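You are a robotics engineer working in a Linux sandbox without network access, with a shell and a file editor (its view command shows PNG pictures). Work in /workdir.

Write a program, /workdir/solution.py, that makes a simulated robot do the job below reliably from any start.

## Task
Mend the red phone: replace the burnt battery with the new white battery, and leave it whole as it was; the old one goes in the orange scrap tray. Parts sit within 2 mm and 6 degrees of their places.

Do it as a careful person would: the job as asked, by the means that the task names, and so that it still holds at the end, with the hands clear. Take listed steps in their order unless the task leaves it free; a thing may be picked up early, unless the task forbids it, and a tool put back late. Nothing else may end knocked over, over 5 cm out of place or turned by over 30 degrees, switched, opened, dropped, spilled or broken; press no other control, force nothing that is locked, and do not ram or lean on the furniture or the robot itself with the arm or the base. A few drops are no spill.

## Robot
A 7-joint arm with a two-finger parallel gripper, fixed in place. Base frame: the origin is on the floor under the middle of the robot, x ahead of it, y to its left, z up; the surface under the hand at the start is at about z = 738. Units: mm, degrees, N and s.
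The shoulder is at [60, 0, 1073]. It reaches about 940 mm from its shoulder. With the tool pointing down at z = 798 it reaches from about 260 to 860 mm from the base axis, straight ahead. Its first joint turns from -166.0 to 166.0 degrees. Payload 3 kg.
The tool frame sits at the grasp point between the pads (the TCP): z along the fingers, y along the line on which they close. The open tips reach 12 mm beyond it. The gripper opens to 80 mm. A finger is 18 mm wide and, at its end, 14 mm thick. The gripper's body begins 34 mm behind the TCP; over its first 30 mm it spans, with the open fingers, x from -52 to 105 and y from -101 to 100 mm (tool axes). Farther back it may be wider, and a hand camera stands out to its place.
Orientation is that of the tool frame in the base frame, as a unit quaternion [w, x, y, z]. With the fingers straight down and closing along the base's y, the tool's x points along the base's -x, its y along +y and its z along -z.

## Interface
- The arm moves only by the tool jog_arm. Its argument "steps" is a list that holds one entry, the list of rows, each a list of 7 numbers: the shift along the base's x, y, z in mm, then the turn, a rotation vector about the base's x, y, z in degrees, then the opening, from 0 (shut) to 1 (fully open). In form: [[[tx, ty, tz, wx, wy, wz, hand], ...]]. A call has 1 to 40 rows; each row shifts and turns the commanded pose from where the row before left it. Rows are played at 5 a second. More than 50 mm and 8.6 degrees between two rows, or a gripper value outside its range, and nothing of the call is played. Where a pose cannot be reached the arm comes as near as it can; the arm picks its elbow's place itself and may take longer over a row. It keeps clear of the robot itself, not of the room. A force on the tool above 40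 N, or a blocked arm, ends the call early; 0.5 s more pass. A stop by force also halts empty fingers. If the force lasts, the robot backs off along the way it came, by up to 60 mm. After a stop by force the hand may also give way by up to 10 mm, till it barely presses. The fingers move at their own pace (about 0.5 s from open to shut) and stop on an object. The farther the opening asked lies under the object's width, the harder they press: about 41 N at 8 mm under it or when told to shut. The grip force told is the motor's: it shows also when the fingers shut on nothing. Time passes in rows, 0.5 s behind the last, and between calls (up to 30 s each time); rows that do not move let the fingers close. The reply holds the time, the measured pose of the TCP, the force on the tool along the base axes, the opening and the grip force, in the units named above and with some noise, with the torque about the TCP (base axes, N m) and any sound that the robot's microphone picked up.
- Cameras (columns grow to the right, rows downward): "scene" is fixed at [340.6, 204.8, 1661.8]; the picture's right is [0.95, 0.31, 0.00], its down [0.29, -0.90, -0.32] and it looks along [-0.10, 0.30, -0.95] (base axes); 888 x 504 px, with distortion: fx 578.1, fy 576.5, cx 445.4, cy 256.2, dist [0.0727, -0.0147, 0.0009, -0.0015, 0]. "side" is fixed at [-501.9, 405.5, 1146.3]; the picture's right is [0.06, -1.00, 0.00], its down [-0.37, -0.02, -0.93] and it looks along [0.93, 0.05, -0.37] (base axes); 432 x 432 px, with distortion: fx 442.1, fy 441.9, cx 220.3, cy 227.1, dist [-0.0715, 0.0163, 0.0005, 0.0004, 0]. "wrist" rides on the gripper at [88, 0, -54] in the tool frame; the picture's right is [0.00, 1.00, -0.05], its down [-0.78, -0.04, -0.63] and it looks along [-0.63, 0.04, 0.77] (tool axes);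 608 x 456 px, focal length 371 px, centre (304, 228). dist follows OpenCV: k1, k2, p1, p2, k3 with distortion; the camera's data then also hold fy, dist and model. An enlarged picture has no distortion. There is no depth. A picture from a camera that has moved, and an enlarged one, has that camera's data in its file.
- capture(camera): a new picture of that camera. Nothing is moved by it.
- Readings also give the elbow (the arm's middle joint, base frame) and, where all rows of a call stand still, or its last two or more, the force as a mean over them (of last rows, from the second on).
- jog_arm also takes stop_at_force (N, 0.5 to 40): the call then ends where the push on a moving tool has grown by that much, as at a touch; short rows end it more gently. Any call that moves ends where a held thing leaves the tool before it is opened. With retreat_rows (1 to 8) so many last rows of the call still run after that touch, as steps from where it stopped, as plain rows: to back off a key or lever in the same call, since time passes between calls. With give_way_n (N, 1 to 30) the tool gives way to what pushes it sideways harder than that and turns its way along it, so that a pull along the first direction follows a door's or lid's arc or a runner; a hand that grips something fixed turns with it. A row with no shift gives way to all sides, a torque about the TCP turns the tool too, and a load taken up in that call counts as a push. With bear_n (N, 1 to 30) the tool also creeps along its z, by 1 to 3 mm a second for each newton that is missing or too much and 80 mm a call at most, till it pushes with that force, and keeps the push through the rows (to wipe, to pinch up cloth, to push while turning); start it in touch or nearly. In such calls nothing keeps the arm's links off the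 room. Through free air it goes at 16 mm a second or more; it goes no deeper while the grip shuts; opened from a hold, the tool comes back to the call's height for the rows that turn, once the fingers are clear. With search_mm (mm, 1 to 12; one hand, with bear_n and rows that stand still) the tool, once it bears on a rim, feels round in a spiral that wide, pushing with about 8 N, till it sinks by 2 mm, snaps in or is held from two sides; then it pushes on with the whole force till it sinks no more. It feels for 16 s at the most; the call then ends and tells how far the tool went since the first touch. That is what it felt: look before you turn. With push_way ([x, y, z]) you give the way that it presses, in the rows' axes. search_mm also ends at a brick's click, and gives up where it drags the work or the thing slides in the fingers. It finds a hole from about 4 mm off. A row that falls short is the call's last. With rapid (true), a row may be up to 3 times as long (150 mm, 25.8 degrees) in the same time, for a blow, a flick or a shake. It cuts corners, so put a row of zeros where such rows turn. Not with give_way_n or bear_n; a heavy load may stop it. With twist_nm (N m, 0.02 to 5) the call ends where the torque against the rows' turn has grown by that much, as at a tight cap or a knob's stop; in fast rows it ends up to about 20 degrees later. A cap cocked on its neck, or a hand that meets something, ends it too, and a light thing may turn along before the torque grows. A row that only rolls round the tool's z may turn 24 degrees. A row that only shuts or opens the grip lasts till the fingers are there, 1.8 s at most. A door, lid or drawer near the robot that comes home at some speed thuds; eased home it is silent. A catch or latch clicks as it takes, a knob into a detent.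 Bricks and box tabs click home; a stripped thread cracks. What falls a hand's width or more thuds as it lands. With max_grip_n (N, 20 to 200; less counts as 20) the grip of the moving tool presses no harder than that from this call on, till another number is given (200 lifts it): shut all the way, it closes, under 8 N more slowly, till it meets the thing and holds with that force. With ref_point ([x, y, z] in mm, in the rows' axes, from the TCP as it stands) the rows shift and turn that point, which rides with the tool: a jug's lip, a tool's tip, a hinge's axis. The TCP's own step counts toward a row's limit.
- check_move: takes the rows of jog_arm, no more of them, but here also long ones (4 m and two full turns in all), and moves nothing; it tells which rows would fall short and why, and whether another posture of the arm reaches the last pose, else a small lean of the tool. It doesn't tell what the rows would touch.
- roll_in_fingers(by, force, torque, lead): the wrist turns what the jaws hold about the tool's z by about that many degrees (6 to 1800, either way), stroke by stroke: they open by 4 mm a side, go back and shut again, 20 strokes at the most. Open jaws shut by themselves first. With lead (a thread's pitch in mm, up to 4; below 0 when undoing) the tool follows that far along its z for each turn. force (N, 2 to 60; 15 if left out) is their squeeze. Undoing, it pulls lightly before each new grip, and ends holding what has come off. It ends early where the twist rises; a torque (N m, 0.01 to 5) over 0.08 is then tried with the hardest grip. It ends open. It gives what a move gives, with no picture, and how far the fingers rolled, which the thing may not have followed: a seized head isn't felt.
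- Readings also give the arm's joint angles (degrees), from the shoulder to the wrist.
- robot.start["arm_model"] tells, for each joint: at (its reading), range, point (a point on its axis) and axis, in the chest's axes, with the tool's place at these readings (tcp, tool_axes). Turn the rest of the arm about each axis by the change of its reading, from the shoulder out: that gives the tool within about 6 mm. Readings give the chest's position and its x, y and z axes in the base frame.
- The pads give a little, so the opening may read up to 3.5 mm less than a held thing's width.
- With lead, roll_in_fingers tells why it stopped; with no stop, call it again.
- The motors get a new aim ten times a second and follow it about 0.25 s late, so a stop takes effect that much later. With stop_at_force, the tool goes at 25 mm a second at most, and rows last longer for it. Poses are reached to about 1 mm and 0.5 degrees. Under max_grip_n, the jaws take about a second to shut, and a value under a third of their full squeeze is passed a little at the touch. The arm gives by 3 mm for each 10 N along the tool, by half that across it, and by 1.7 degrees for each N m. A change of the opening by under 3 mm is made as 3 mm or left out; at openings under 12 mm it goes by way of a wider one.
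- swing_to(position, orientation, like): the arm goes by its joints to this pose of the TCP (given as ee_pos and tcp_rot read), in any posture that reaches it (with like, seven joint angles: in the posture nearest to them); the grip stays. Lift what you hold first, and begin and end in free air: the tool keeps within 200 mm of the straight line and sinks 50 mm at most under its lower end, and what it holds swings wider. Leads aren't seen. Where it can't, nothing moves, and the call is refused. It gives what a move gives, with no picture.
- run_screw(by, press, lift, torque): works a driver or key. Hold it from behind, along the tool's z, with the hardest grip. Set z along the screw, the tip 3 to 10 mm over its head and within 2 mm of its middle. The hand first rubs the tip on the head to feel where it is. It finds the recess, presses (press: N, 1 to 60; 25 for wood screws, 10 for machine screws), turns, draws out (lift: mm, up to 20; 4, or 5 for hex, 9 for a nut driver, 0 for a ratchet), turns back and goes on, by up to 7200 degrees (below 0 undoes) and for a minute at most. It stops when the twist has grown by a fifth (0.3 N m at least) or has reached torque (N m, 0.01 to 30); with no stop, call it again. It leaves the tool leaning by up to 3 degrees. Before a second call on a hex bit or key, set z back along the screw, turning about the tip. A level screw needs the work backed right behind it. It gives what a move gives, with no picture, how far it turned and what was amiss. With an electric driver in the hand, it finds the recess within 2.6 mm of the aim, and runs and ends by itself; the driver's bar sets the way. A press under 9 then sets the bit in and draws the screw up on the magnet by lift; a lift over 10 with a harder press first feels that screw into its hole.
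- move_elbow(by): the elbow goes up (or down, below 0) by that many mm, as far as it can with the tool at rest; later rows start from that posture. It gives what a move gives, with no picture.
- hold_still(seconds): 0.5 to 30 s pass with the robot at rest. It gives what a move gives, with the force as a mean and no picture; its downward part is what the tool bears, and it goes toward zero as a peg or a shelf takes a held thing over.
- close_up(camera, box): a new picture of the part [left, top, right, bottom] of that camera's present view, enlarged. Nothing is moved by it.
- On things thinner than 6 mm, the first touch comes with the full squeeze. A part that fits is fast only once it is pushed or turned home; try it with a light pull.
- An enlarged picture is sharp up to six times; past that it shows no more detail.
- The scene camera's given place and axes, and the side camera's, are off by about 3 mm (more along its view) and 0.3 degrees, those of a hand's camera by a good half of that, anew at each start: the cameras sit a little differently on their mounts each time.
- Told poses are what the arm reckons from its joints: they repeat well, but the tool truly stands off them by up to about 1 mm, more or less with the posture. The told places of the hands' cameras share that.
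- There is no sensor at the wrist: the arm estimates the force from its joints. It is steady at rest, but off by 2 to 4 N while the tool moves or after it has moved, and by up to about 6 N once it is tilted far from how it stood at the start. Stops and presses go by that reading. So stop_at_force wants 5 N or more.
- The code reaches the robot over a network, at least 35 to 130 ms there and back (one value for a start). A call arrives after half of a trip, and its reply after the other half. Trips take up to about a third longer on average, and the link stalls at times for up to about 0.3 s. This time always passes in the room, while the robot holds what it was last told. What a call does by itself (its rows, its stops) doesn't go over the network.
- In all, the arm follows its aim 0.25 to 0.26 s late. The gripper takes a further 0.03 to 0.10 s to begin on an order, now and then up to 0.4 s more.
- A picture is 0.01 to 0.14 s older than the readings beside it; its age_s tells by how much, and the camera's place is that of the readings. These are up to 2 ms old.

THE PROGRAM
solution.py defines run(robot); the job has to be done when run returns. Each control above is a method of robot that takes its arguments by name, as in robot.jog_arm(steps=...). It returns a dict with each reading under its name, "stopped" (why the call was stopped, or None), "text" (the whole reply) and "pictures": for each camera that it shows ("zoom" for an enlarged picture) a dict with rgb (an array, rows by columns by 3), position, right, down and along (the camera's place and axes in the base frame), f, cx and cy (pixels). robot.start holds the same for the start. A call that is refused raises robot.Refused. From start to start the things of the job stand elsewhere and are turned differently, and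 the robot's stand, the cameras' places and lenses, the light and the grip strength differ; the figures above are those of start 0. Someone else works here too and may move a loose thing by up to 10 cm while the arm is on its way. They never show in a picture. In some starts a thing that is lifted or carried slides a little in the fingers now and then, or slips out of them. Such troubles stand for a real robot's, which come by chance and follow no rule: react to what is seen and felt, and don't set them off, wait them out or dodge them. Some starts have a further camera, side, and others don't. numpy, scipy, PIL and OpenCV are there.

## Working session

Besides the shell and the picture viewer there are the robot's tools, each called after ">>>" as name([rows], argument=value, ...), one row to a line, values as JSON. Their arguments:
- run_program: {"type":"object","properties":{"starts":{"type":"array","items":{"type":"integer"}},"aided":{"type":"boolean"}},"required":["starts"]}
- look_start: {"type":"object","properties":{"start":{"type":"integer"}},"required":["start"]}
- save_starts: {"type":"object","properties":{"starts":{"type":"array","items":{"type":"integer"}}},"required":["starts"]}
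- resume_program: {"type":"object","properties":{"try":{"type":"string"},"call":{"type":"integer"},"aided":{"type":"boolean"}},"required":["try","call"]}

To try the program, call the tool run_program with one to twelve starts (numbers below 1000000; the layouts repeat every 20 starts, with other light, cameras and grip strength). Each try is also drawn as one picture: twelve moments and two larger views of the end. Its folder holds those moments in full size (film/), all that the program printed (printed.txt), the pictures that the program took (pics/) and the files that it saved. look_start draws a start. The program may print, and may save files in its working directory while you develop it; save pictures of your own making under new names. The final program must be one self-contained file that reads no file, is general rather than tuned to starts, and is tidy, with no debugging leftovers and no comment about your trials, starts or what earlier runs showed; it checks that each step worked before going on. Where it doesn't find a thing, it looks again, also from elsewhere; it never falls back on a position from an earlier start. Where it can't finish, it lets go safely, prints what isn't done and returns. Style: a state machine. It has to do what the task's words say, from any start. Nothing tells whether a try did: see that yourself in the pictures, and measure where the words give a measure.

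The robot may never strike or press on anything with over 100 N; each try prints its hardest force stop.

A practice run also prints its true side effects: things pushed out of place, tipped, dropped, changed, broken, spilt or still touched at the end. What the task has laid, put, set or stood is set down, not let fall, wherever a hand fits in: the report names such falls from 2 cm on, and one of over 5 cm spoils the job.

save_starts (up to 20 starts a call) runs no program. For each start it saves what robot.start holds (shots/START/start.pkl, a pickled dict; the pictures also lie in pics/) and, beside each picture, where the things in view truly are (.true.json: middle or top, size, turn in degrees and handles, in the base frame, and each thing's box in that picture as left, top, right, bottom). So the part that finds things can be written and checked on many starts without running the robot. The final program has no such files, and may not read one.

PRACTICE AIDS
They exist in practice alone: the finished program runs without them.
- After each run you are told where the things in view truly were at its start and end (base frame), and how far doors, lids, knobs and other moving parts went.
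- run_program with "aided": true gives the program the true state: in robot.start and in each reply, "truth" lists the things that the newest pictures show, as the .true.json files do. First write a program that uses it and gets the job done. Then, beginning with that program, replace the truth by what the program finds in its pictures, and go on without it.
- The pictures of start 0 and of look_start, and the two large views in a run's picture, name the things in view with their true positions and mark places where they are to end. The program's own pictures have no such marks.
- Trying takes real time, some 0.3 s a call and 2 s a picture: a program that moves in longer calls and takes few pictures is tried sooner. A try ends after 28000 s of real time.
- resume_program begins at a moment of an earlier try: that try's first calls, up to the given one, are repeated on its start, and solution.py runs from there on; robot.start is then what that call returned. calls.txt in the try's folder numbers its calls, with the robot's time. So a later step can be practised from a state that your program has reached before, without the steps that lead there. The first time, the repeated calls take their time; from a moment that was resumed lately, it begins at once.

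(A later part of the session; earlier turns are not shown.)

```bash
cd /workdir && cat src/a_geom.py src/z_debug.py
```

```text
"""Replaces the burnt battery of the red phone and closes the phone again.

The back cover, the inner cover and the ribbon link are taken off and parked on
free ground.  The burnt battery goes in the scrap tray, the white one in its
place, and the parked parts are pressed home again in the reverse order.

Poses are 4 x 4 matrices in the base frame, in mm.  A part's frame sits in the
middle of its top face, with z up and x along it, away from the phone's lens
end.  The hand's frame sits between the fingertips, with z up along the
fingers, y along their stroke and x away from the hand camera.
"""
from dataclasses import dataclass, field
from itertools import product

import cv2
import numpy as np
from scipy import ndimage
from scipy.optimize import least_squares, minimize
from scipy.spatial.transform import Rotation

UP = np.array([0.0, 0.0, 1.0])

# The robot
TIP = 12.0                  # the fingertips' reach beyond the TCP
FULL_OPEN = 80.0
FINGER = (18.0, 14.0)       # a fingertip's width and thickness
HAND_BODY = ((-105, -101, 46), (52, 101, 46))       # corners of its underside
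HAND_RADIUS = 110.0
REACH = 790.0               # from the shoulder, level, with the fingers straight down
WRIST_MIDDLE = -40.0        # about the middle of the last joint's range, degrees
MAST = (-163.0, 172.0)      # on the robot's stand
ROUND_THE_MAST = ((70, -40, 80, 80, 5, 130, 60),        # joint angles that lead the forearm
                  (75, -90, 45, 110, 5, 140, 40),       # from behind the mast to the front
                  (75, -90, -10, 140, 0, 140, 35),
                  (50, -30, 0, 135, 0, 75, 10))
CAMERA_PLAY = (1.5, 1.5, 3.5, 0.2, 0.2, 0.2)    # how far the hand camera's data may be off

# The bench
TABLE_ABOUT = 738.0         # only to begin the search; heights are then seen and felt
PHONE_TOP = 34.5            # over the table, in its holder
HOLDER = (((89, 47), 11), ((89, 17), 23), ((61, 28), 25))   # half sizes and heights of its steps
MAT = 4.0
CLUTTER = 10.0              # the height taken for whatever else is not bare ground
TRAY_FLOOR = 4.0

# The way of working
GAP = 4.0                   # between a part and the fingers that go down beside it
GRIP_N = 30
DRAG_N = 8
MOST_PULL_N = 32
MOST_PUSH_N = 28
MOST_SETBACKS = 14          # with one part
LOOKOUTS = (70, 35, 0, -35, -70)    # bearings from which to look for the phone, degrees
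SURVEY_SPOTS = ((-10, -25, 0), (-150, -25, 0), (130, -25, 0), (0, -130, 0))
SEAT_TRIES = ((0, 0), (1.2, 0), (-1.2, 0), (0, 1.2), (0, -1.2), (1, 1), (-1, -1), (1, -1), (-1, 1))
LEANS = ((0, 0), (12, 0), (-12, 0), (0, 16), (0, -16), (26, 0), (-26, 0), (0, 32), (0, -32))
SLIDES = ((0, 0, 0), (0, -2.5, 0), (0, -5, 0), (4, 0, 0), (-4, 0, 0),      # along, up, pitch
          (0, 0, 5), (0, 0, -5), (0, 0, -10))


class Trouble(Exception):
    """A step did not work; the state machine decides how to go on."""


# ---------------------------------------------------------------- geometry

def pose(xyz=(0, 0, 0), yaw=0.0, pitch=0.0, roll=0.0):
    result = np.eye(4)
    result[:3, :3] = Rotation.from_euler("ZYX", [yaw, pitch, roll], degrees=True).as_matrix()
    result[:3, 3] = xyz
    return result


def angles(frame):
    """Yaw, pitch and roll in degrees."""
    return Rotation.from_matrix(frame[:3, :3]).as_euler("ZYX", degrees=True)


def place(frame):
    return frame[:3, 3].copy()


def yaw_of(frame):
    return float(np.degrees(np.arctan2(frame[1, 0], frame[0, 0])))


def tilt_of(frame):
    return float(np.degrees(np.arccos(np.clip(frame[2, 2], -1, 1))))


def wrap(degrees):
    return (degrees + 180.0) % 360.0 - 180.0


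def moved(frame, shift):
    return pose(shift) @ frame


def level(frame):
    return pose(place(frame), yaw_of(frame))


def at_height(frame, z):
    return moved(frame, UP * (z - frame[2, 3]))


def nudged(frame, change):
    """The frame after a shift and a turn (a rotation vector) in its own axes."""
    step = np.eye(4)
    step[:3, :3] = cv2.Rodrigues(np.radians(np.asarray(change[3:6], float)))[0]
    step[:3, 3] = change[:3]
    return frame @ step


def apply(frame, points):
    return np.asarray(points, float) @ frame[:3, :3].T + frame[:3, 3]


def between(first, second):
    """The second frame as seen from the first."""
    return np.linalg.inv(first) @ second


def apart(first, second):
    """The distance between two frames, seen from above."""
    return float(np.linalg.norm(first[:2, 3] - second[:2, 3]))


def heading(first, second):
    """The yaw of the way from one frame to another."""
    x, y, _ = place(second) - place(first)
    return float(np.degrees(np.arctan2(y, x)))


def grid(half, step):
    """Points that cover a rectangle of a frame's x-y plane, as rows of y."""
    x, y = np.meshgrid(*(np.arange(-int(h / step), int(h / step) + 1) * step for h in half))
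    return np.dstack([x, y, np.zeros_like(x)])


def corners(low, high):
    return np.array(list(product(*zip(low, high))))


def filling(low, high, step):
    """Points all through a box, its corners among them."""
    return np.array(list(product(*(np.linspace(a, b, int(np.ceil((b - a) / step)) + 1)
                                   for a, b in zip(low, high)))))


def finger_tracks(width, gap):
    """Points that the fingertips pass as they shut on a part of that width."""
    tip = filling((-FINGER[0] / 2, width / 2 + 1, 0),
                  (FINGER[0] / 2, width / 2 + gap + FINGER[1], 0), 3)
    return np.vstack([tip, -tip])


TOOL_TO_HAND = pose((0, 0, TIP), pitch=180)
HAND_TO_TOOL = np.linalg.inv(TOOL_TO_HAND)



# ---- practice only
import builtins, pickle, traceback, time, zlib
DROPS=1.0
RESUME=None
def run(robot):
    np.set_printoptions(precision=1, suppress=True, linewidth=200)
    log=open('log.txt','w'); D=[]; T={}; G=globals()
    def L(*a): print(*a,file=log,flush=True)
    S=RESUME and pickle.load(open(RESUME,'rb')); START=S['start'] if S else robot.start
    G['print']=lambda *a,**k: builtins.print(*a,**{'file':log,**k})
    R=Repair(type('S',(),dict(start=START))); st=['']; quiet=[0]; job=[0]
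    def keep(n):
        names={id(getattr(R,k)):k for k in 'cover inner link old new tray'.split()}
        th={k:{a:b for a,b in vars(getattr(R,k)).items() if a in('scale','frame','seat','seated','lost')} for k in names.values()}
        fs=R.old.first_sight
        pickle.dump(dict(start=START,th=th,fs=fs and (vars(fs[0]),fs[1]),jobs=[(names[id(p)],s.__name__) for p,s in R.jobs],bench=R.bench,held=R.held,error=R.eyes.error,aim=R.arm.aim,opening=R.arm.opening,first=first[0]),open(f'state{n}.pkl','wb'))
    first=[None]; fi=Floorplan.__init__
    def fi_(s,view,bench): first[0]=vars(view); fi(s,view,bench)
    Floorplan.__init__=fi_
    def mk(d): v=View.__new__(View); vars(v).update(d); return v
    if RESUME:
        for k,d in S['th'].items(): vars(getattr(R,k)).update(d)
        if S['fs']: R.old.first_sight=(mk(S['fs'][0]),S['fs'][1])
        R.jobs=[(getattr(R,p),getattr(R,s)) for p,s in S['jobs']]; R.bench,R.held,R.eyes.error=R.bench_under(R.cover.seat),S['held'],S['error']
        R.arm.reading=robot.start; R.arm.aim=R.arm.hand; R.arm.opening=S['opening']; R.floorplan=Floorplan(mk(S['first']),R.bench)
    rng=np.random.default_rng(zlib.crc32(str(robot.start['ee_pos']).encode()))
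    def rel(f):
        if f is None: return 'None'
        r=f if R.cover.seat is None else between(R.cover.seat,f)
        return f'{place(r)}{angles(r)}'
    def truth(n):
        t=T.get(n)
        return '' if not t else 'T'+rel(pose(t['centre'][:2]+[t['foot_top_z'][1]],t['yaw']))+f" tilt {t['tilt']}"
    class Rob:
        start=START; Refused=robot.Refused; n=0
        def done(s,r,tag=''):
            s.n+=1; R.arm.reading=r; j=r['joint angles']
            L('  ',s.n,r['time'],tag,rel(R.arm.hand),'F',np.array(r['force']),'w',r['gripper_width'],r['grip_force'],'J%.0f,%.0f,%.0f'%(j[1],j[2],j[6]),r.get('heard') or '',(r['stopped'] or '').replace('the force on the tool changed by as much as was asked','touch')[:50], 'SHORT '+r['text'][r['text'].find('out of reach'):][:300] if 'out of reach' in r['text'] else '')
            return r
        def jog_arm(s,**k): return s.done(robot.jog_arm(**k))
        def swing_to(s,**k):
            try: return s.done(robot.swing_to(**k),'SWING')
            except robot.Refused as e: L('REFUSED',e,k); raise
        def move_elbow(s,**k): return s.done(robot.move_elbow(**k),'ELBOW')
        def capture(s,camera):
            r=robot.capture(camera=camera); s.n+=1; T.clear()
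            for t in r.get('truth',[]): T[t['name']]=t
            p=dict(r['pictures'][camera]); p['rgb']=cv2.imencode('.png',p['rgb'])[1]
            D.append(dict(n=s.n,state=st[0],job=max(0,8-len(R.jobs)),part=R.part.name,cam=camera,pic=p,hand=R.arm.hand,width=R.arm.width,truth=dict(T),error=R.eyes.error,held=R.held,bench=R.bench,
                          things={t.name:(t.frame,t.seat,t.scale) for t in (R.cover,R.inner,R.link,R.old,R.new,R.tray)}))
            L('  ',s.n,'PIC',len(D)-1,truth(R.part.name),list(r) if s.n==1 else '')
            return r
        def __getattr__(s,k): return getattr(robot,k)
    R.robot=R.arm.robot=R.eyes.robot=Rob()
    def logged(cls,name,fmt):
        f=cls.__dict__[name]
        def w(self,*a,**k):
            quiet[0]+=1; t=time.process_time()
            try: r=f(self,*a,**k)
            finally: quiet[0]-=1
            if not quiet[0]: L('   '+name,fmt(self,r),'%.1fs'%(time.process_time()-t))
            return r
        setattr(cls,name,w)
    mf=lambda s,r:'%s %.2f %s s %.3f'%(s.name.split()[-1],r.score,rel(r.frame),r.scale)
    logged(Thing,'fit',mf); logged(Scorched,'fit',mf); logged(Thing,'sight',mf)
    logged(Thing,'spot',lambda s,r:'%s %s %s'%(s.name.split()[-1],[round(m.score,2) for m in r[:2]],rel(r[0].frame)))
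    logged(Repair,'check_hold',lambda s,r:'%s%s %s'%(place(s.held),angles(s.held),r[1]))
    logged(Repair,'lay',lambda s,r:'%s %s'%(s.part.name,r and round(r,1)))
    def wrapstate(n):
        m=getattr(Repair,n)
        def w(self):
            st[0]=n; L(n,self.part.name)
            try: return m(self)
            except Trouble as t: 
                L('TROUBLE',t)
                if 'DROP' in str(t) or 'left the tool' in str(t): keep(R.robot.n); L('KEPT',R.robot.n)
                raise
        w.__name__=n; setattr(Repair,n,w)
    for n in 'find_phone measure_phone begin_job search locate feel_seat drag grip lift park scrap check_tray insert press inspect recover give_up finish'.split(): wrapstate(n)
    co=R.carry_over; dropped=set(); mv=R.arm.move
    def co_(frame):
        key=(R.part.name,len([1 for p,s in R.jobs if s!=R.park]))
        if key not in dropped:
            dropped.add(key)
            if rng.random()<DROPS:
                goals=[R.arm.aim]; rs=R.arm.rise; R.arm.move=goals.append; R.arm.rise=lambda z:0; co(frame); R.arm.move=mv; R.arm.rise=rs
                line=[(k,g) for k in range(len(goals)-1) for g in R.arm._line(goals[k],goals[k+1],5)]
                f=rng.random(); L('DROP',R.part.name,round(f,2)); k,g=line[int(f*len(line))]
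                for e in goals[1:k+1]+[g]: mv(e)
                R.arm.set_fingers(R.arm.width+8); R.arm.rise(R.arm.height+15); R.arm.set_fingers(0); raise Trouble('TEST DROP')
        return co(frame)
    logged(Relief,'way_out',lambda s,r:str(R.cover.seat[:3,:3].T@r))
    logged(Repair,'wants_dragging',lambda s,r:'%s %s open %.1f slant %.1f depth %.1f cost %.0f'%(r,rel(s.chosen.hand),s.chosen.opening,s.chosen.slant,s.chosen.depth,s.chosen.cost))
    R.carry_over=co_
    R.jobs=[(p,getattr(R,s.__name__)) for p,s in R.jobs]
    if RESUME:
        R.find_phone=R.recover; R.jobs=R.jobs[:1]; R.finish=lambda: L('RESUMED JOB DONE'); dropped=type('A',(),dict(__contains__=lambda s,k:True))()
    try: R.run()
    except Exception: traceback.print_exc(); L(traceback.format_exc())
    builtins.print('left',len(R.jobs))
    pickle.dump(D,open('data.pkl','wb'))
```

```bash
cd /workdir && ls runs/046_start169/pics | tail -62 | grep png | tr '\n' ' '; grep -n "" runs/046_start169/log.txt | sed -n '/KEPT 223/,$p' | cut -c1-190 | head -110
```

```text
245_wrist.png 258_wrist.png 266_wrist.png 269_wrist.png 271_wrist.png 280_wrist.png 283_wrist.png 291_wrist.png 293_wrist.png 300_wrist.png 304_wrist.png 310_wrist.png 313_wrist.png 321_wrist.png 324_wrist.png 334_wrist.png 336_wrist.png 344_wrist.png 347_wrist.png 354_wrist.png 356_wrist.png 364_wrist.png 367_wrist.png 375_wrist.png 377_wrist.png 384_wrist.png 387_wrist.png 393_wrist.png 395_wrist.png 402_wrist.png 405_wrist.png 370:KEPT 223
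371:white battery, insert: TEST DROP
372:recover white battery
373:   224 430.0  [-34.2 -13.2  38.1][36.7 -1.2 -0.3] F [0.5 1.1 0.3] w 0.0 1.9 J42,-3,80   
374:begin_job white battery
375:search white battery
376:   225 433.2  [-12.8 -61.2 281.4][88.3 25.1  3.1] F [-1.1 -0.6  0.2] w 79.8 0.1 J32,13,27   
377:   226 PIC 44 T[-29.6 -57.4 -15.7][1.1 0.  0. ] tilt 20 
378:   spot tray [0.8] [174.   12.   -7.3][6. 0. 0.] 0.1s
379:   fit tray 0.97 [180.2  14.7  -7.3][7. 0. 0.] s 0.987 0.0s
380:   spot battery [1.0, 0.66] [-28.  -58.  -20.1][0. 0. 0.] 1.1s
381:locate white battery
382:   227 438.8  [-28.2 -58.5  20.1][179.9   0.    0.1] F [-0.4 -0.6  0.1] w 79.8 0.1 J40,21,-48   
383:   228 PIC 45 T[-29.6 -57.4 -15.7][1.1 0.  0. ] tilt 20 
384:   229 440.5  [-28.1 -93.3  19.5][179.9   0.    0.1] F [0.2 0.6 1.3] w 79.8 0.0 J36,21,-46   
385:   230 PIC 46 T[-29.6 -57.4 -15.7][1.1 0.  0. ] tilt 20 
386:   sight battery 0.89 [-28.7 -58.9 -22.8][ 0.3 -0.4 20. ] s 1.035 2.2s
387:   wants_dragging True [-28.7 -58.9 -22.8][-179.7    0.   -18. ] open 49.5 slant 0.7 depth -11.4 cost 834 0.0s
388:drag white battery
389:   way_out [ 84.6 -24.1   0. ] 0.1s
390:   231 445.0  [-28.4 -58.4  19.6][-179.7    0.1   -0. ] F [0.2 0.8 0.8] w 24.1 0.0 J40,21,-48   
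391:   232 450.8  [-29.2 -58.9 -20.2][-179.7    0.1   -0. ] F [1.  0.2 2.5] w 0.0 31.1 J45,19,-47  stopped in row 26: touch; the commanded pose now l 
392:   233 452.0  [-29.3 -58.7 -20.3][-179.7    0.1   -0. ] F [ 0.7 -0.9  5.9] w 0.0 31.2 J45,19,-47   
393:   234 460.6  [ 39.8 -77.6 -30.1][-179.7   -0.    -0.1] F [-1.8  2.4  7.5] w 0.0 30.4 J41,18,-50   
394:   235 463.3  [ 54.4 -82.3 -30.2][-179.7   -0.    -0.1] F [-1.9  2.6  8.4] w 0.0 30.6 J40,18,-51   
395:   236 465.3  [ 55.9 -83.6  18.4][-179.7    0.1   -0. ] F [ 0.6 -0.6 -0.4] w 0.0 30.8 J33,22,-53   
396:locate white battery
397:   237 466.6  [ 56.  -83.7  12.2][-179.7    0.1   -0. ] F [ 0.8 -0.9  1.6] w 80.1 0.1 J34,21,-52   
398:   238 PIC 47 T[ 45.7 -80.6 -29.7][0.1 0.  0. ] tilt 0 
399:   239 468.0  [ 56.  -83.7  12.3][-179.7    0.1   -0. ] F [ 0.8 -0.9  1.6] w 80.1 0.0 J34,21,-52   
400:   240 469.5  [  56.2 -118.4   12. ][-179.7    0.1   -0. ] F [1.2 0.1 0.3] w 80.1 0.0 J30,22,-50   
401:   241 PIC 48 T[ 45.7 -80.6 -29.7][0.1 0.  0. ] tilt 0 
402:   sight battery 0.75 [ 46.4 -80.9 -29.6][-0.6 -0.1 -0.4] s 1.035 8.5s
403:   wants_dragging False [ 46.4 -80.9 -29.6][179.4   0.    0. ] open 49.5 slant 0.0 depth -5.7 cost 936 0.0s
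404:grip white battery
405:   242 479.6  [ 46.2 -81.2  11.8][179.5   0.2   0.2] F [ 0.8 -1.4  0.5] w 52.1 0.0 J35,22,-51   
406:   243 482.4  [ 46.4 -81.  -24.2][179.6   0.2   0.3] F [-0.3 -2.6  6.6] w 49.0 0.8 J40,19,-50   
407:   244 483.7  [ 46.3 -81.  -24.3][179.7   0.2   0.4] F [-0.3 -2.5  6.4] w 49.0 0.8 J40,19,-50   
408:   245 485.2  [ 46.3 -80.9 -24.2][179.6   0.3   0.6] F [ 0.1 -1.3  1.8] w 49.0 0.1 J40,20,-50  stopped in row 4: touch; the commanded pose now li 
409:TROUBLE a finger landed on something
410:white battery, grip: a finger landed on something
411:recover white battery
412:   246 487.0  [ 46.3 -81.5  12.3][179.6   0.    0. ] F [ 0.2 -0.3  1.2] w 49.0 0.0 J35,22,-51   
413:begin_job white battery
414:locate white battery
415:   247 488.5  [ 46.3 -81.5  12.3][179.6   0.    0. ] F [ 0.2 -0.3  1.2] w 80.1 0.1 J35,22,-51   
416:   248 PIC 49 T[ 45.7 -80.6 -29.7][-0.9  0.   0. ] tilt 0 
417:   249 490.1  [  46.3 -116.2   12.5][179.6   0.    0. ] F [0.9 0.2 0.1] w 80.1 0.0 J31,22,-49   
418:   250 PIC 50 T[ 45.7 -80.6 -29.7][-0.9  0.   0. ] tilt 0 
419:   sight battery 0.72 [ 46.2 -80.9 -29.7][-0.7  0.  -0.4] s 1.035 8.7s
420:   wants_dragging True [ 35.8 -80.8 -29.7][179.3   0.    0. ] open 49.5 slant 0.0 depth -5.8 cost 970 0.0s
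421:drag white battery
422:   way_out [15.5  3.9  0. ] 0.1s
423:   251 500.5  [ 46.4 -80.9  12. ][179.3  -0.    0. ] F [-0.5 -0.3  0.4] w 38.1 0.0 J35,22,-51   
424:   252 505.4  [ 46.2 -80.7 -30.1][179.3   0.    0.1] F [-0.4 -0.1  1.7] w 0.0 23.1 J40,19,-49  stopped in row 21: touch; the commanded pose now l 
425:   253 506.6  [ 46.1 -80.7 -30.2][179.3  -0.    0. ] F [0.1 0.6 5.7] w 0.0 22.9 J40,19,-49   
426:   254 509.8  [ 60.8 -76.9 -30. ][179.3  -0.    0. ] F [-3.3 -1.5  9.9] w 0.0 23.0 J40,19,-50   
427:   255 511.9  [ 61.7 -77.4  19. ][179.3   0.    0.1] F [ 0.4 -0.5 -0.4] w 0.0 23.3 J34,23,-52   
428:locate white battery
429:   256 513.2  [ 62.  -77.1  11.4][179.2   0.    0.1] F [-0.1 -0.5  0.8] w 80.1 0.1 J35,22,-52   
430:   257 PIC 51 T[ 60.6 -77.3 -29.7][-0.9  0.   0. ] tilt 0 
431:   258 514.6  [ 62.  -77.1  11.4][179.2   0.    0.1] F [ 0.  -0.5  0.7] w 80.1 0.0 J35,22,-52   
432:   259 516.0  [  61.  -112.3   11.5][179.2   0.    0.1] F [ 0.2 -0.3 -0.1] w 80.1 0.0 J31,23,-50   
433:   260 PIC 52 T[ 60.6 -77.3 -29.7][-0.9  0.   0. ] tilt 0 
434:   sight battery 0.77 [ 61.2 -77.2 -29.6][-0.8 -0.1 -0.6] s 1.035 9.7s
435:   wants_dragging False [ 61.2 -77.2 -29.6][179.2   0.    0. ] open 49.5 slant 0.0 depth -5.7 cost 883 0.0s
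436:grip white battery
437:   261 527.3  [ 61.5 -78.2  10.8][179.3   0.    0.1] F [-1.2 -0.8  0.4] w 49.3 0.1 J35,22,-52   
438:   262 530.4  [ 61.5 -77.3 -23.9][179.3  -0.    0.3] F [-1.3 -1.   1.3] w 49.3 0.0 J39,20,-50  stopped in row 11: touch; the commanded pose now l 
439:TROUBLE the hand met something
440:white battery, grip: the hand met something
441:recover white battery
442:   263 532.2  [ 61.3 -77.9  12.5][179.2  -0.1   0. ] F [-0.1 -0.3  0.5] w 49.3 0.0 J35,23,-52   
443:begin_job white battery
444:locate white battery
445:   264 533.5  [ 61.3 -77.9  12.4][179.3  -0.1   0. ] F [-0.1 -0.3  0.6] w 49.3 0.1 J35,23,-52   
446:   265 538.6  [ 61.5 -77.4  12.2][21.2 -0.  -0. ] F [-1.3  0.7 -0.9] w 80.1 0.0 J32,-7,85   
447:   266 PIC 53 T[ 60.6 -77.3 -29.7][-0.9  0.   0. ] tilt 0 
448:   267 540.0  [ 61.5 -77.1  12. ][21.2 -0.  -0. ] F [-1.4  0.7 -0.9] w 80.1 0.1 J32,-7,85   
449:   268 541.4  [  74.  -109.7   12.5][21.2 -0.  -0. ] F [ 0.1 -0.6  0.8] w 80.1 0.0 J28,-6,85   
450:   269 PIC 54 T[ 60.6 -77.3 -29.7][-0.9  0.   0. ] tilt 0 
451:   sight battery 0.79 [ 61.2 -77.2 -29.8][-0.7 -0.1  0.4] s 1.035 11.9s
452:   wants_dragging True [ 81.9 -77.5 -29.8][-0.7  0.   0. ] open 49.5 slant 0.0 depth -5.9 cost 921 0.0s
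453:drag white battery
454:   way_out [16.  -0.3  0. ] 0.1s
455:   270 555.2  [ 61.3 -77.8  12.4][-0.7 -0.   0. ] F [-0.3 -1.2  0.5] w 31.1 0.0 J32,-10,104   
456:   271 560.1  [ 61.3 -77.2 -29.8][-0.8 -0.  -0.1] F [ 0.1 -0.7  0.8] w 0.0 31.3 J38,-10,102  stopped in row 21: touch; the commanded pose now l 
457:   272 561.3  [ 61.1 -76.9 -29.8][-0.8 -0.   0. ] F [-0.6 -1.7  4.8] w 0.0 31.1 J38,-10,102   
458:   273 564.6  [ 75.2 -76.7 -30. ][-0.7  0.1  0.1] F [-2.5  1.4  7.2] w 0.0 30.9 J38,-10,101   
459:   274 566.6  [ 76.7 -77.7  18. ][-0.8 -0.   0. ] F [-0.9 -0.2 -0.1] w 0.0 30.9 J31,-12,102   
460:locate white battery
461:   275 572.3  [ 76.8 -77.9  11.3][179.2  -0.    0. ] F [ 1.2 -1.1  0.6] w 79.4 0.1 J34,24,-52   
462:   276 PIC 55 T[ 75.5 -76.8 -29.7][-0.9  0.   0. ] tilt 0 
463:   277 573.7  [ 76.8 -77.9  11.3][179.2  -0.    0. ] F [ 1.2 -1.1  0.6] w 79.4 0.0 J34,24,-52   
464:   278 575.1  [  76.2 -112.5   11.5][179.2  -0.    0. ] F [-0.4 -0.2  0.6] w 79.4 0.1 J30,23,-51   
465:   279 PIC 56 T[ 75.5 -76.8 -29.7][-0.9  0.   0. ] tilt 0 
466:   sight battery 0.80 [ 75.9 -76.4 -30. ][-0.8  0.1 -0.2] s 1.035 9.7s
467:   wants_dragging False [ 75.9 -76.4 -30. ][179.2   0.    0. ] open 49.5 slant 0.0 depth -6.1 cost 788 0.0s
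468:grip white battery
469:   280 586.5  [ 75.4 -76.6  11.4][179.2  -0.    0.3] F [-0.6 -0.6  1.5] w 51.8 0.0 J34,22,-53   
470:   281 589.3  [ 75.6 -76.  -24.6][179.3   0.    0.4] F [-1.  -2.1  6.7] w 48.6 0.5 J39,20,-52   
471:   282 590.6  [ 75.6 -76.  -24.7][179.3  -0.    0.5] F [-0.6 -1.8  6.8] w 48.6 0.5 J39,20,-52   
472:   283 591.8  [ 75.5 -75.9 -24.7][179.3  -0.    0.5] F [-0.7 -1.6  6.6] w 48.6 0.3 J39,20,-52   
473:   284 593.0  [ 76.  -76.3 -24.5][179.2  -0.1   0.4] F [-0.3 -0.4  6.4] w 48.6 0.1 J39,20,-52   
474:   285 594.7  [ 76.  -76.5 -24.5][179.2  -0.1   0.7] F [-0.8 -1.   1.9] w 48.6 0.5 J39,20,-52  stopped in row 5: touch; the commanded pose now li 
475:TROUBLE a finger landed on something
476:white battery, grip: a finger landed on something
477:recover white battery
478:   286 596.5  [ 76.4 -77.1  12.1][179.2  -0.2   0.1] F [-0.7 -0.5 -0.6] w 48.6 0.0 J34,23,-53   
479:begin_job white battery
```

View /workdir/runs/046_start169/film.png

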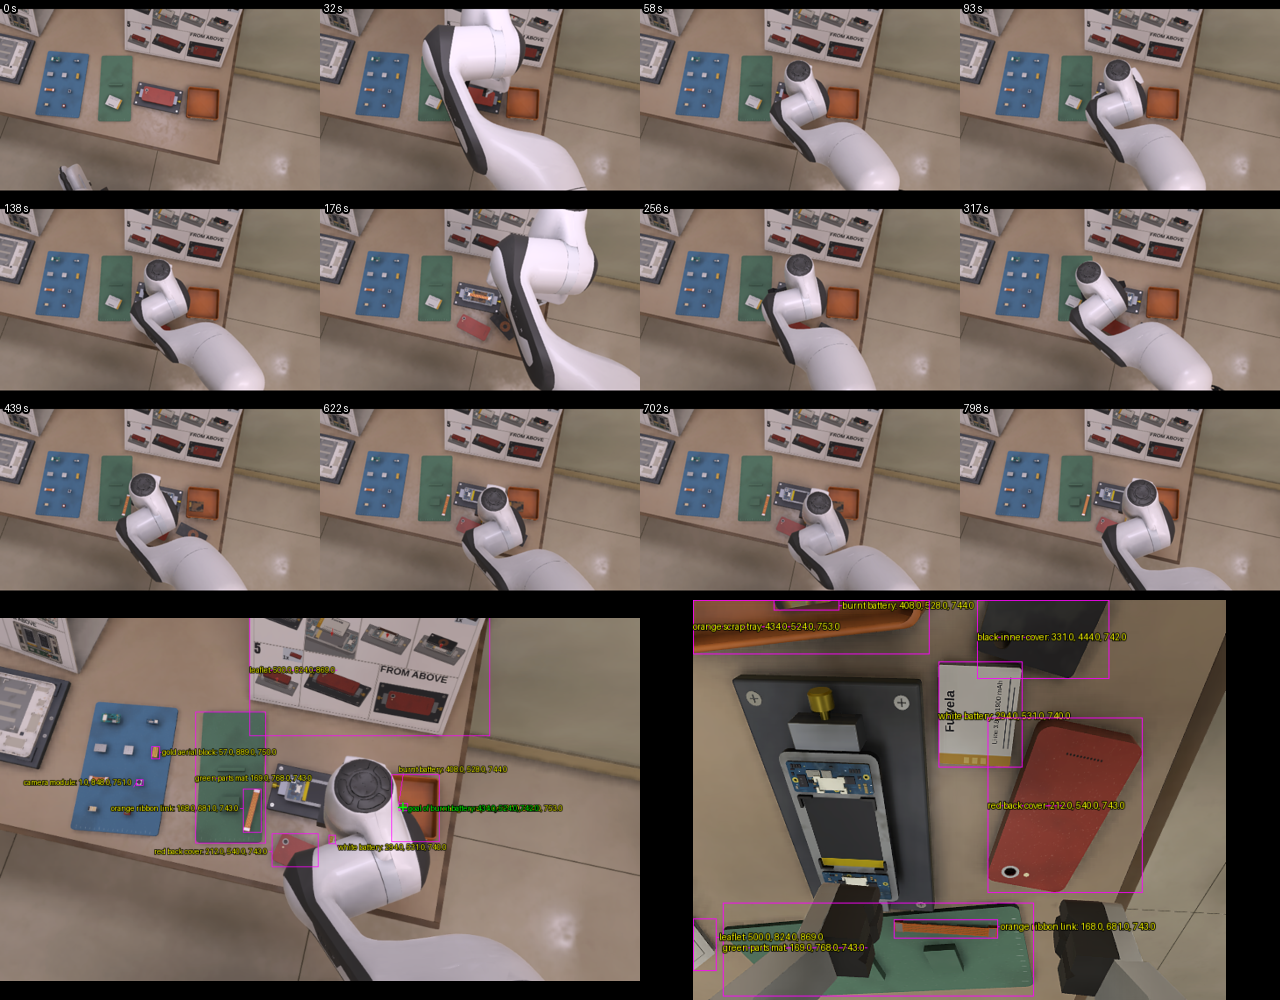

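```bash
cd /workdir && grep -n "" runs/046_start168/log.txt | sed -n '/KEPT 366/,$p' | cut -c1-330 | head -90
```

```text
579:KEPT 366
580:black inner cover, insert: TEST DROP
581:recover black inner cover
582:   367 680.7  [-0.5  0.4 36.3][-127.    -0.2   -0. ] F [-1.5 -1.   0.4] w 0.0 8.1 J45,22,-109   
583:begin_job black inner cover
584:search black inner cover
585:   368 686.1  [ -5.  -64.3 282.2][92.7 25.7 -1.8] F [-2.6 -0.7  2. ] w 80.1 0.1 J34,2,19   
586:   369 PIC 64 T[-0.1 -0.   4.2][53.  0.  0.] tilt 0 
587:   spot tray [1.0] [ 180.  -120.    -6.2][-0.  0.  0.] 0.1s
588:   fit tray 0.91 [ 183.7 -118.7   -6.2][3. 0. 0.] s 1.047 0.0s
589:   spot cover [0.72, 0.49] [  0.   4. -17.][66.  0.  0.] 1.5s
590:   370 689.4  [-118.6  -64.5  282.2][92.7 25.8 -1.8] F [-2.2 -0.5  1.2] w 80.1 0.0 J59,6,31   SHORT out of reach, approached as far as the arm can: row 4 (row 4: the arm is stretched; short by 27.0 mm and 0.0 degrees)
591:joints allow a turn about the tool's z of: [90.0, -240.0]
592:chest position: [0.2, 0.1, 1073.1]
593:chest axes: [[1.0, 0.0001, 0.0], [-0.0001, 1.0, 0.0], [0.0, 0.0, 1.0]]
594:   371 690.4 ELBOW [-118.3  -64.6  282.2][92.7 25.8 -1.8] F [-2.5 -0.1  2.7] w 80.1 0.0 J58,6,31   SHORT out of reach, approached as far as the arm can: row 1
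595:chest position: [0.2, 0.1, 1073.1]
596:chest axes: [[1.0, 0.0, 0.0], [0.0, 1.0, 0.0], [0.0, 0.0, 1.0]]
597:TROUBLE a pose was out of reach
598:black inner cover, search: a pose was out of reach
599:recover black inner cover
600:   372 693.0  [-118.4  -66.4  291.9][92.7 25.5 -1.7] F [-4.1 -0.5  2.2] w 80.1 0.2 J58,8,31   
601:begin_job black inner cover
602:search black inner cover
603:   373 694.1  [-82.2 -62.5 289.7][92.7 25.8 -1.9] F [-0.9 -0.5  1.6] w 80.1 0.2 J69,6,29   SHORT out of reach, approached as far as the arm can: row 2 (row 2: joint 4 at its end (1 is at the shoulder); short by 39.0 mm and 0.0 degrees)
604:joints allow a turn about the tool's z of: [90.0, -230.0]
605:chest position: [0.2, 0.1, 1073.1]
606:chest axes: [[1.0, -0.0001, 0.0], [0.0001, 1.0, 0.0], [0.0, 0.0, 1.0
607:   374 697.5 ELBOW [-82.  -62.6 289.7][92.5 26.  -2. ] F [-1.6 -1.7  2.4] w 80.1 0.1 J74,128,32   SHORT out of reach, approached as far as the arm can: row 1
608:chest position: [0.2, 0.1, 1073.1]
609:chest axes: [[1.0, 0.0, 0.0], [0.0, 1.0, 0.0], [0.0, 0.0, 1.0]]
610:TROUBLE a pose was out of reach
611:black inner cover, search: a pose was out of reach
612:recover black inner cover
613:   375 698.6  [-81.5 -63.  300.5][92.7 25.9 -1.8] F [-1.6 -1.3  2.3] w 80.1 0.0 J74,129,34   
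614:begin_job black inner cover
615:search black inner cover
616:   376 702.9 SWING [ -4.6 -63.5 283.3][92.8 26.  -2. ] F [-2.4 -0.6  3.4] w 80.1 0.0 J35,6,20   
617:   377 704.1  [ -5.5 -63.8 282. ][92.8 26.  -2. ] F [-2.4 -0.9  3.2] w 80.1 0.1 J35,6,21   
618:   378 PIC 65 T[-0.1 -0.   4.2][53.  0.  0.] tilt 0 
619:   spot tray [1.0] [ 180.  -120.    -6.2][-0.  0.  0.] 0.1s
620:   fit tray 0.89 [ 183.6 -118.7   -6.2][2.8 0.  0. ] s 1.045 0.0s
621:   spot cover [0.69, 0.48] [  0.   4. -17.][78.  0.  0.] 1.4s
622:   379 707.7  [-121.   -65.7  281.6][92.7 25.7 -1.8] F [-1.7 -0.8  2.3] w 80.1 0.2 J60,10,32   SHORT out of reach, approached as far as the arm can: row 4 (row 4: the arm is stretched; short by 24.0 mm and 0.0 degrees)
623:joints allow a turn about the tool's z of: [90.0, -240.0]
624:chest position: [0.2, -0.0, 1073.1]
625:chest axes: [[1.0, 0.0, 0.0], [0.0, 1.0, 0.0001], [0.0, -0.0001, 1.0]]
626:   380 708.7 ELBOW [-120.9  -65.7  281.5][92.7 25.8 -1.8] F [-1.5  0.2  1.8] w 80.1 0.2 J58,10,32   SHORT out of reach, approached as far as the arm can: row 1
627:chest position: [0.2, 0.1, 1073.1]
628:chest axes: [[1.0, 0.0, 0.0], [0.0, 1.0, 0.0], [0.0, 0.0, 1.0]]
629:TROUBLE a pose was out of reach
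630:black inner cover, search: a pose was out of reach
631:recover black inner cover
632:   381 710.4  [-120.5  -67.8  291. ][92.7 25.6 -1.7] F [-1.7 -1.   1. ] w 80.1 0.0 J58,12,32   
633:begin_job black inner cover
634:search black inner cover
635:   382 711.4  [-83.1 -63.  289. ][92.6 26.1 -2. ] F [-0.8 -0.7  3.5] w 80.1 0.0 J69,16,30   SHORT out of reach, approached as far as the arm can: row 2 (row 2: joint 4 at its end (1 is at the shoulder); short by 40.0 mm and 0.0 degrees)
636:joints allow a turn about the tool's z of: [90.0, -240.0]
637:chest position: [0.3, 0.1, 1073.1]
638:chest axes: [[1.0, -0.0001, 0.0], [0.0001, 1.0, 0.0], [0.0, 0.0, 1.0
639:   383 714.6 ELBOW [-83.1 -63.2 288.9][92.6 26.1 -2. ] F [-2.7 -0.7  1.8] w 80.1 0.1 J74,128,33   SHORT out of reach, approached as far as the arm can: row 1
640:chest position: [0.2, 0.1, 1073.1]
641:chest axes: [[1.0, 0.0, 0.0], [0.0, 1.0, 0.0], [0.0, 0.0, 1.0]]
642:TROUBLE a pose was out of reach
643:black inner cover, search: a pose was out of reach
644:recover black inner cover
645:   384 715.8  [-83.3 -63.3 298.9][92.6 26.1 -2. ] F [-1.4 -1.1  1.6] w 80.1 0.1 J75,128,34   
646:begin_job black inner cover
647:search black inner cover
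648:   385 720.0 SWING [ -4.8 -63.6 283. ][92.6 25.8 -2.1] F [-2.3 -0.7  2. ] w 80.1 0.0 J35,6,21   
649:   386 721.2  [ -5.3 -63.8 283. ][92.6 25.8 -2.1] F [-2.4 -0.6  2.1] w 80.1 0.1 J35,6,21   
650:   387 PIC 66 T[-0.1 -0.   4.2][53.  0.  0.] tilt 0 
651:   spot tray [1.0] [ 180.  -120.    -6.2][-0.  0.  0.] 0.1s
652:   fit tray 0.90 [ 183.5 -118.5   -6.2][2.9 0.  0. ] s 1.045 0.0s
653:   spot cover [0.75, 0.49] [  0.   4. -17.][66.  0.  0.] 1.2s
654:locate black inner cover
655:   388 725.5  [-0.3  3.8 23.1][65.9  0.2 -0.1] F [-1.4 -1.   1.9] w 80.1 0.0 J45,-1,45   
656:   389 PIC 67 T[-0.1 -0.   4.2][53.  0.  0.] tilt 0 
657:   390 727.0  [ 31.4 -10.7  22.7][66.   0.2  0. ] F [-1.6 -2.2  1.4] w 80.1 0.1 J41,-2,42   
658:   391 PIC 68 T[-0.1 -0.   4.2][53.  0.  0.] tilt 0 
659:   sight cover 0.81 [-0.9 -0.1  4.2][53.2  1.2  0.4] s 0.984 10.5s
660:   wants_dragging False [-0.9 -0.1  4.2][-126.8   -1.2    0. ] open 54.8 slant 0.0 depth 8.6 cost 81 0.0s
661:grip black inner cover
662:   392 743.0  [-0.7 -0.4 22.7][-126.8   -0.9    0. ] F [-2.3 -1.7  1.6] w 56.1 0.0 J50,30,-104   
663:   393 744.6  [-1.1 -0.1  8.3][-126.8   -0.9    0. ] F [-2.1 -1.1  1.2] w 56.1 0.1 J51,30,-104   
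664:   394 745.7  [-1.1 -0.2  8.2][-126.8   -0.9    0. ] F [-2.  -1.1  1.4] w 56.1 0.0 J51,30,-104   
665:   395 749.3  [-0.8 -0.5 -1.9][-126.8   -0.9    0. ] F [-1.1 -1.2  2.8] w 56.1 0.1 J52,29,-104   
666:   396 750.5  [-0.8 -0.6 -1.8][-126.8   -0.9    0. ] F [-1.1 -1.3  2.8] w 46.2 18.3 J52,29,-104   
667:   397 751.4  [-0.8 -0.6 -1.8][-126.8   -0.9    0. ] F [-1.1 -1.2  2.9] w 46.0 35.7 J52,29,-104   
668:lift black inner cover
```

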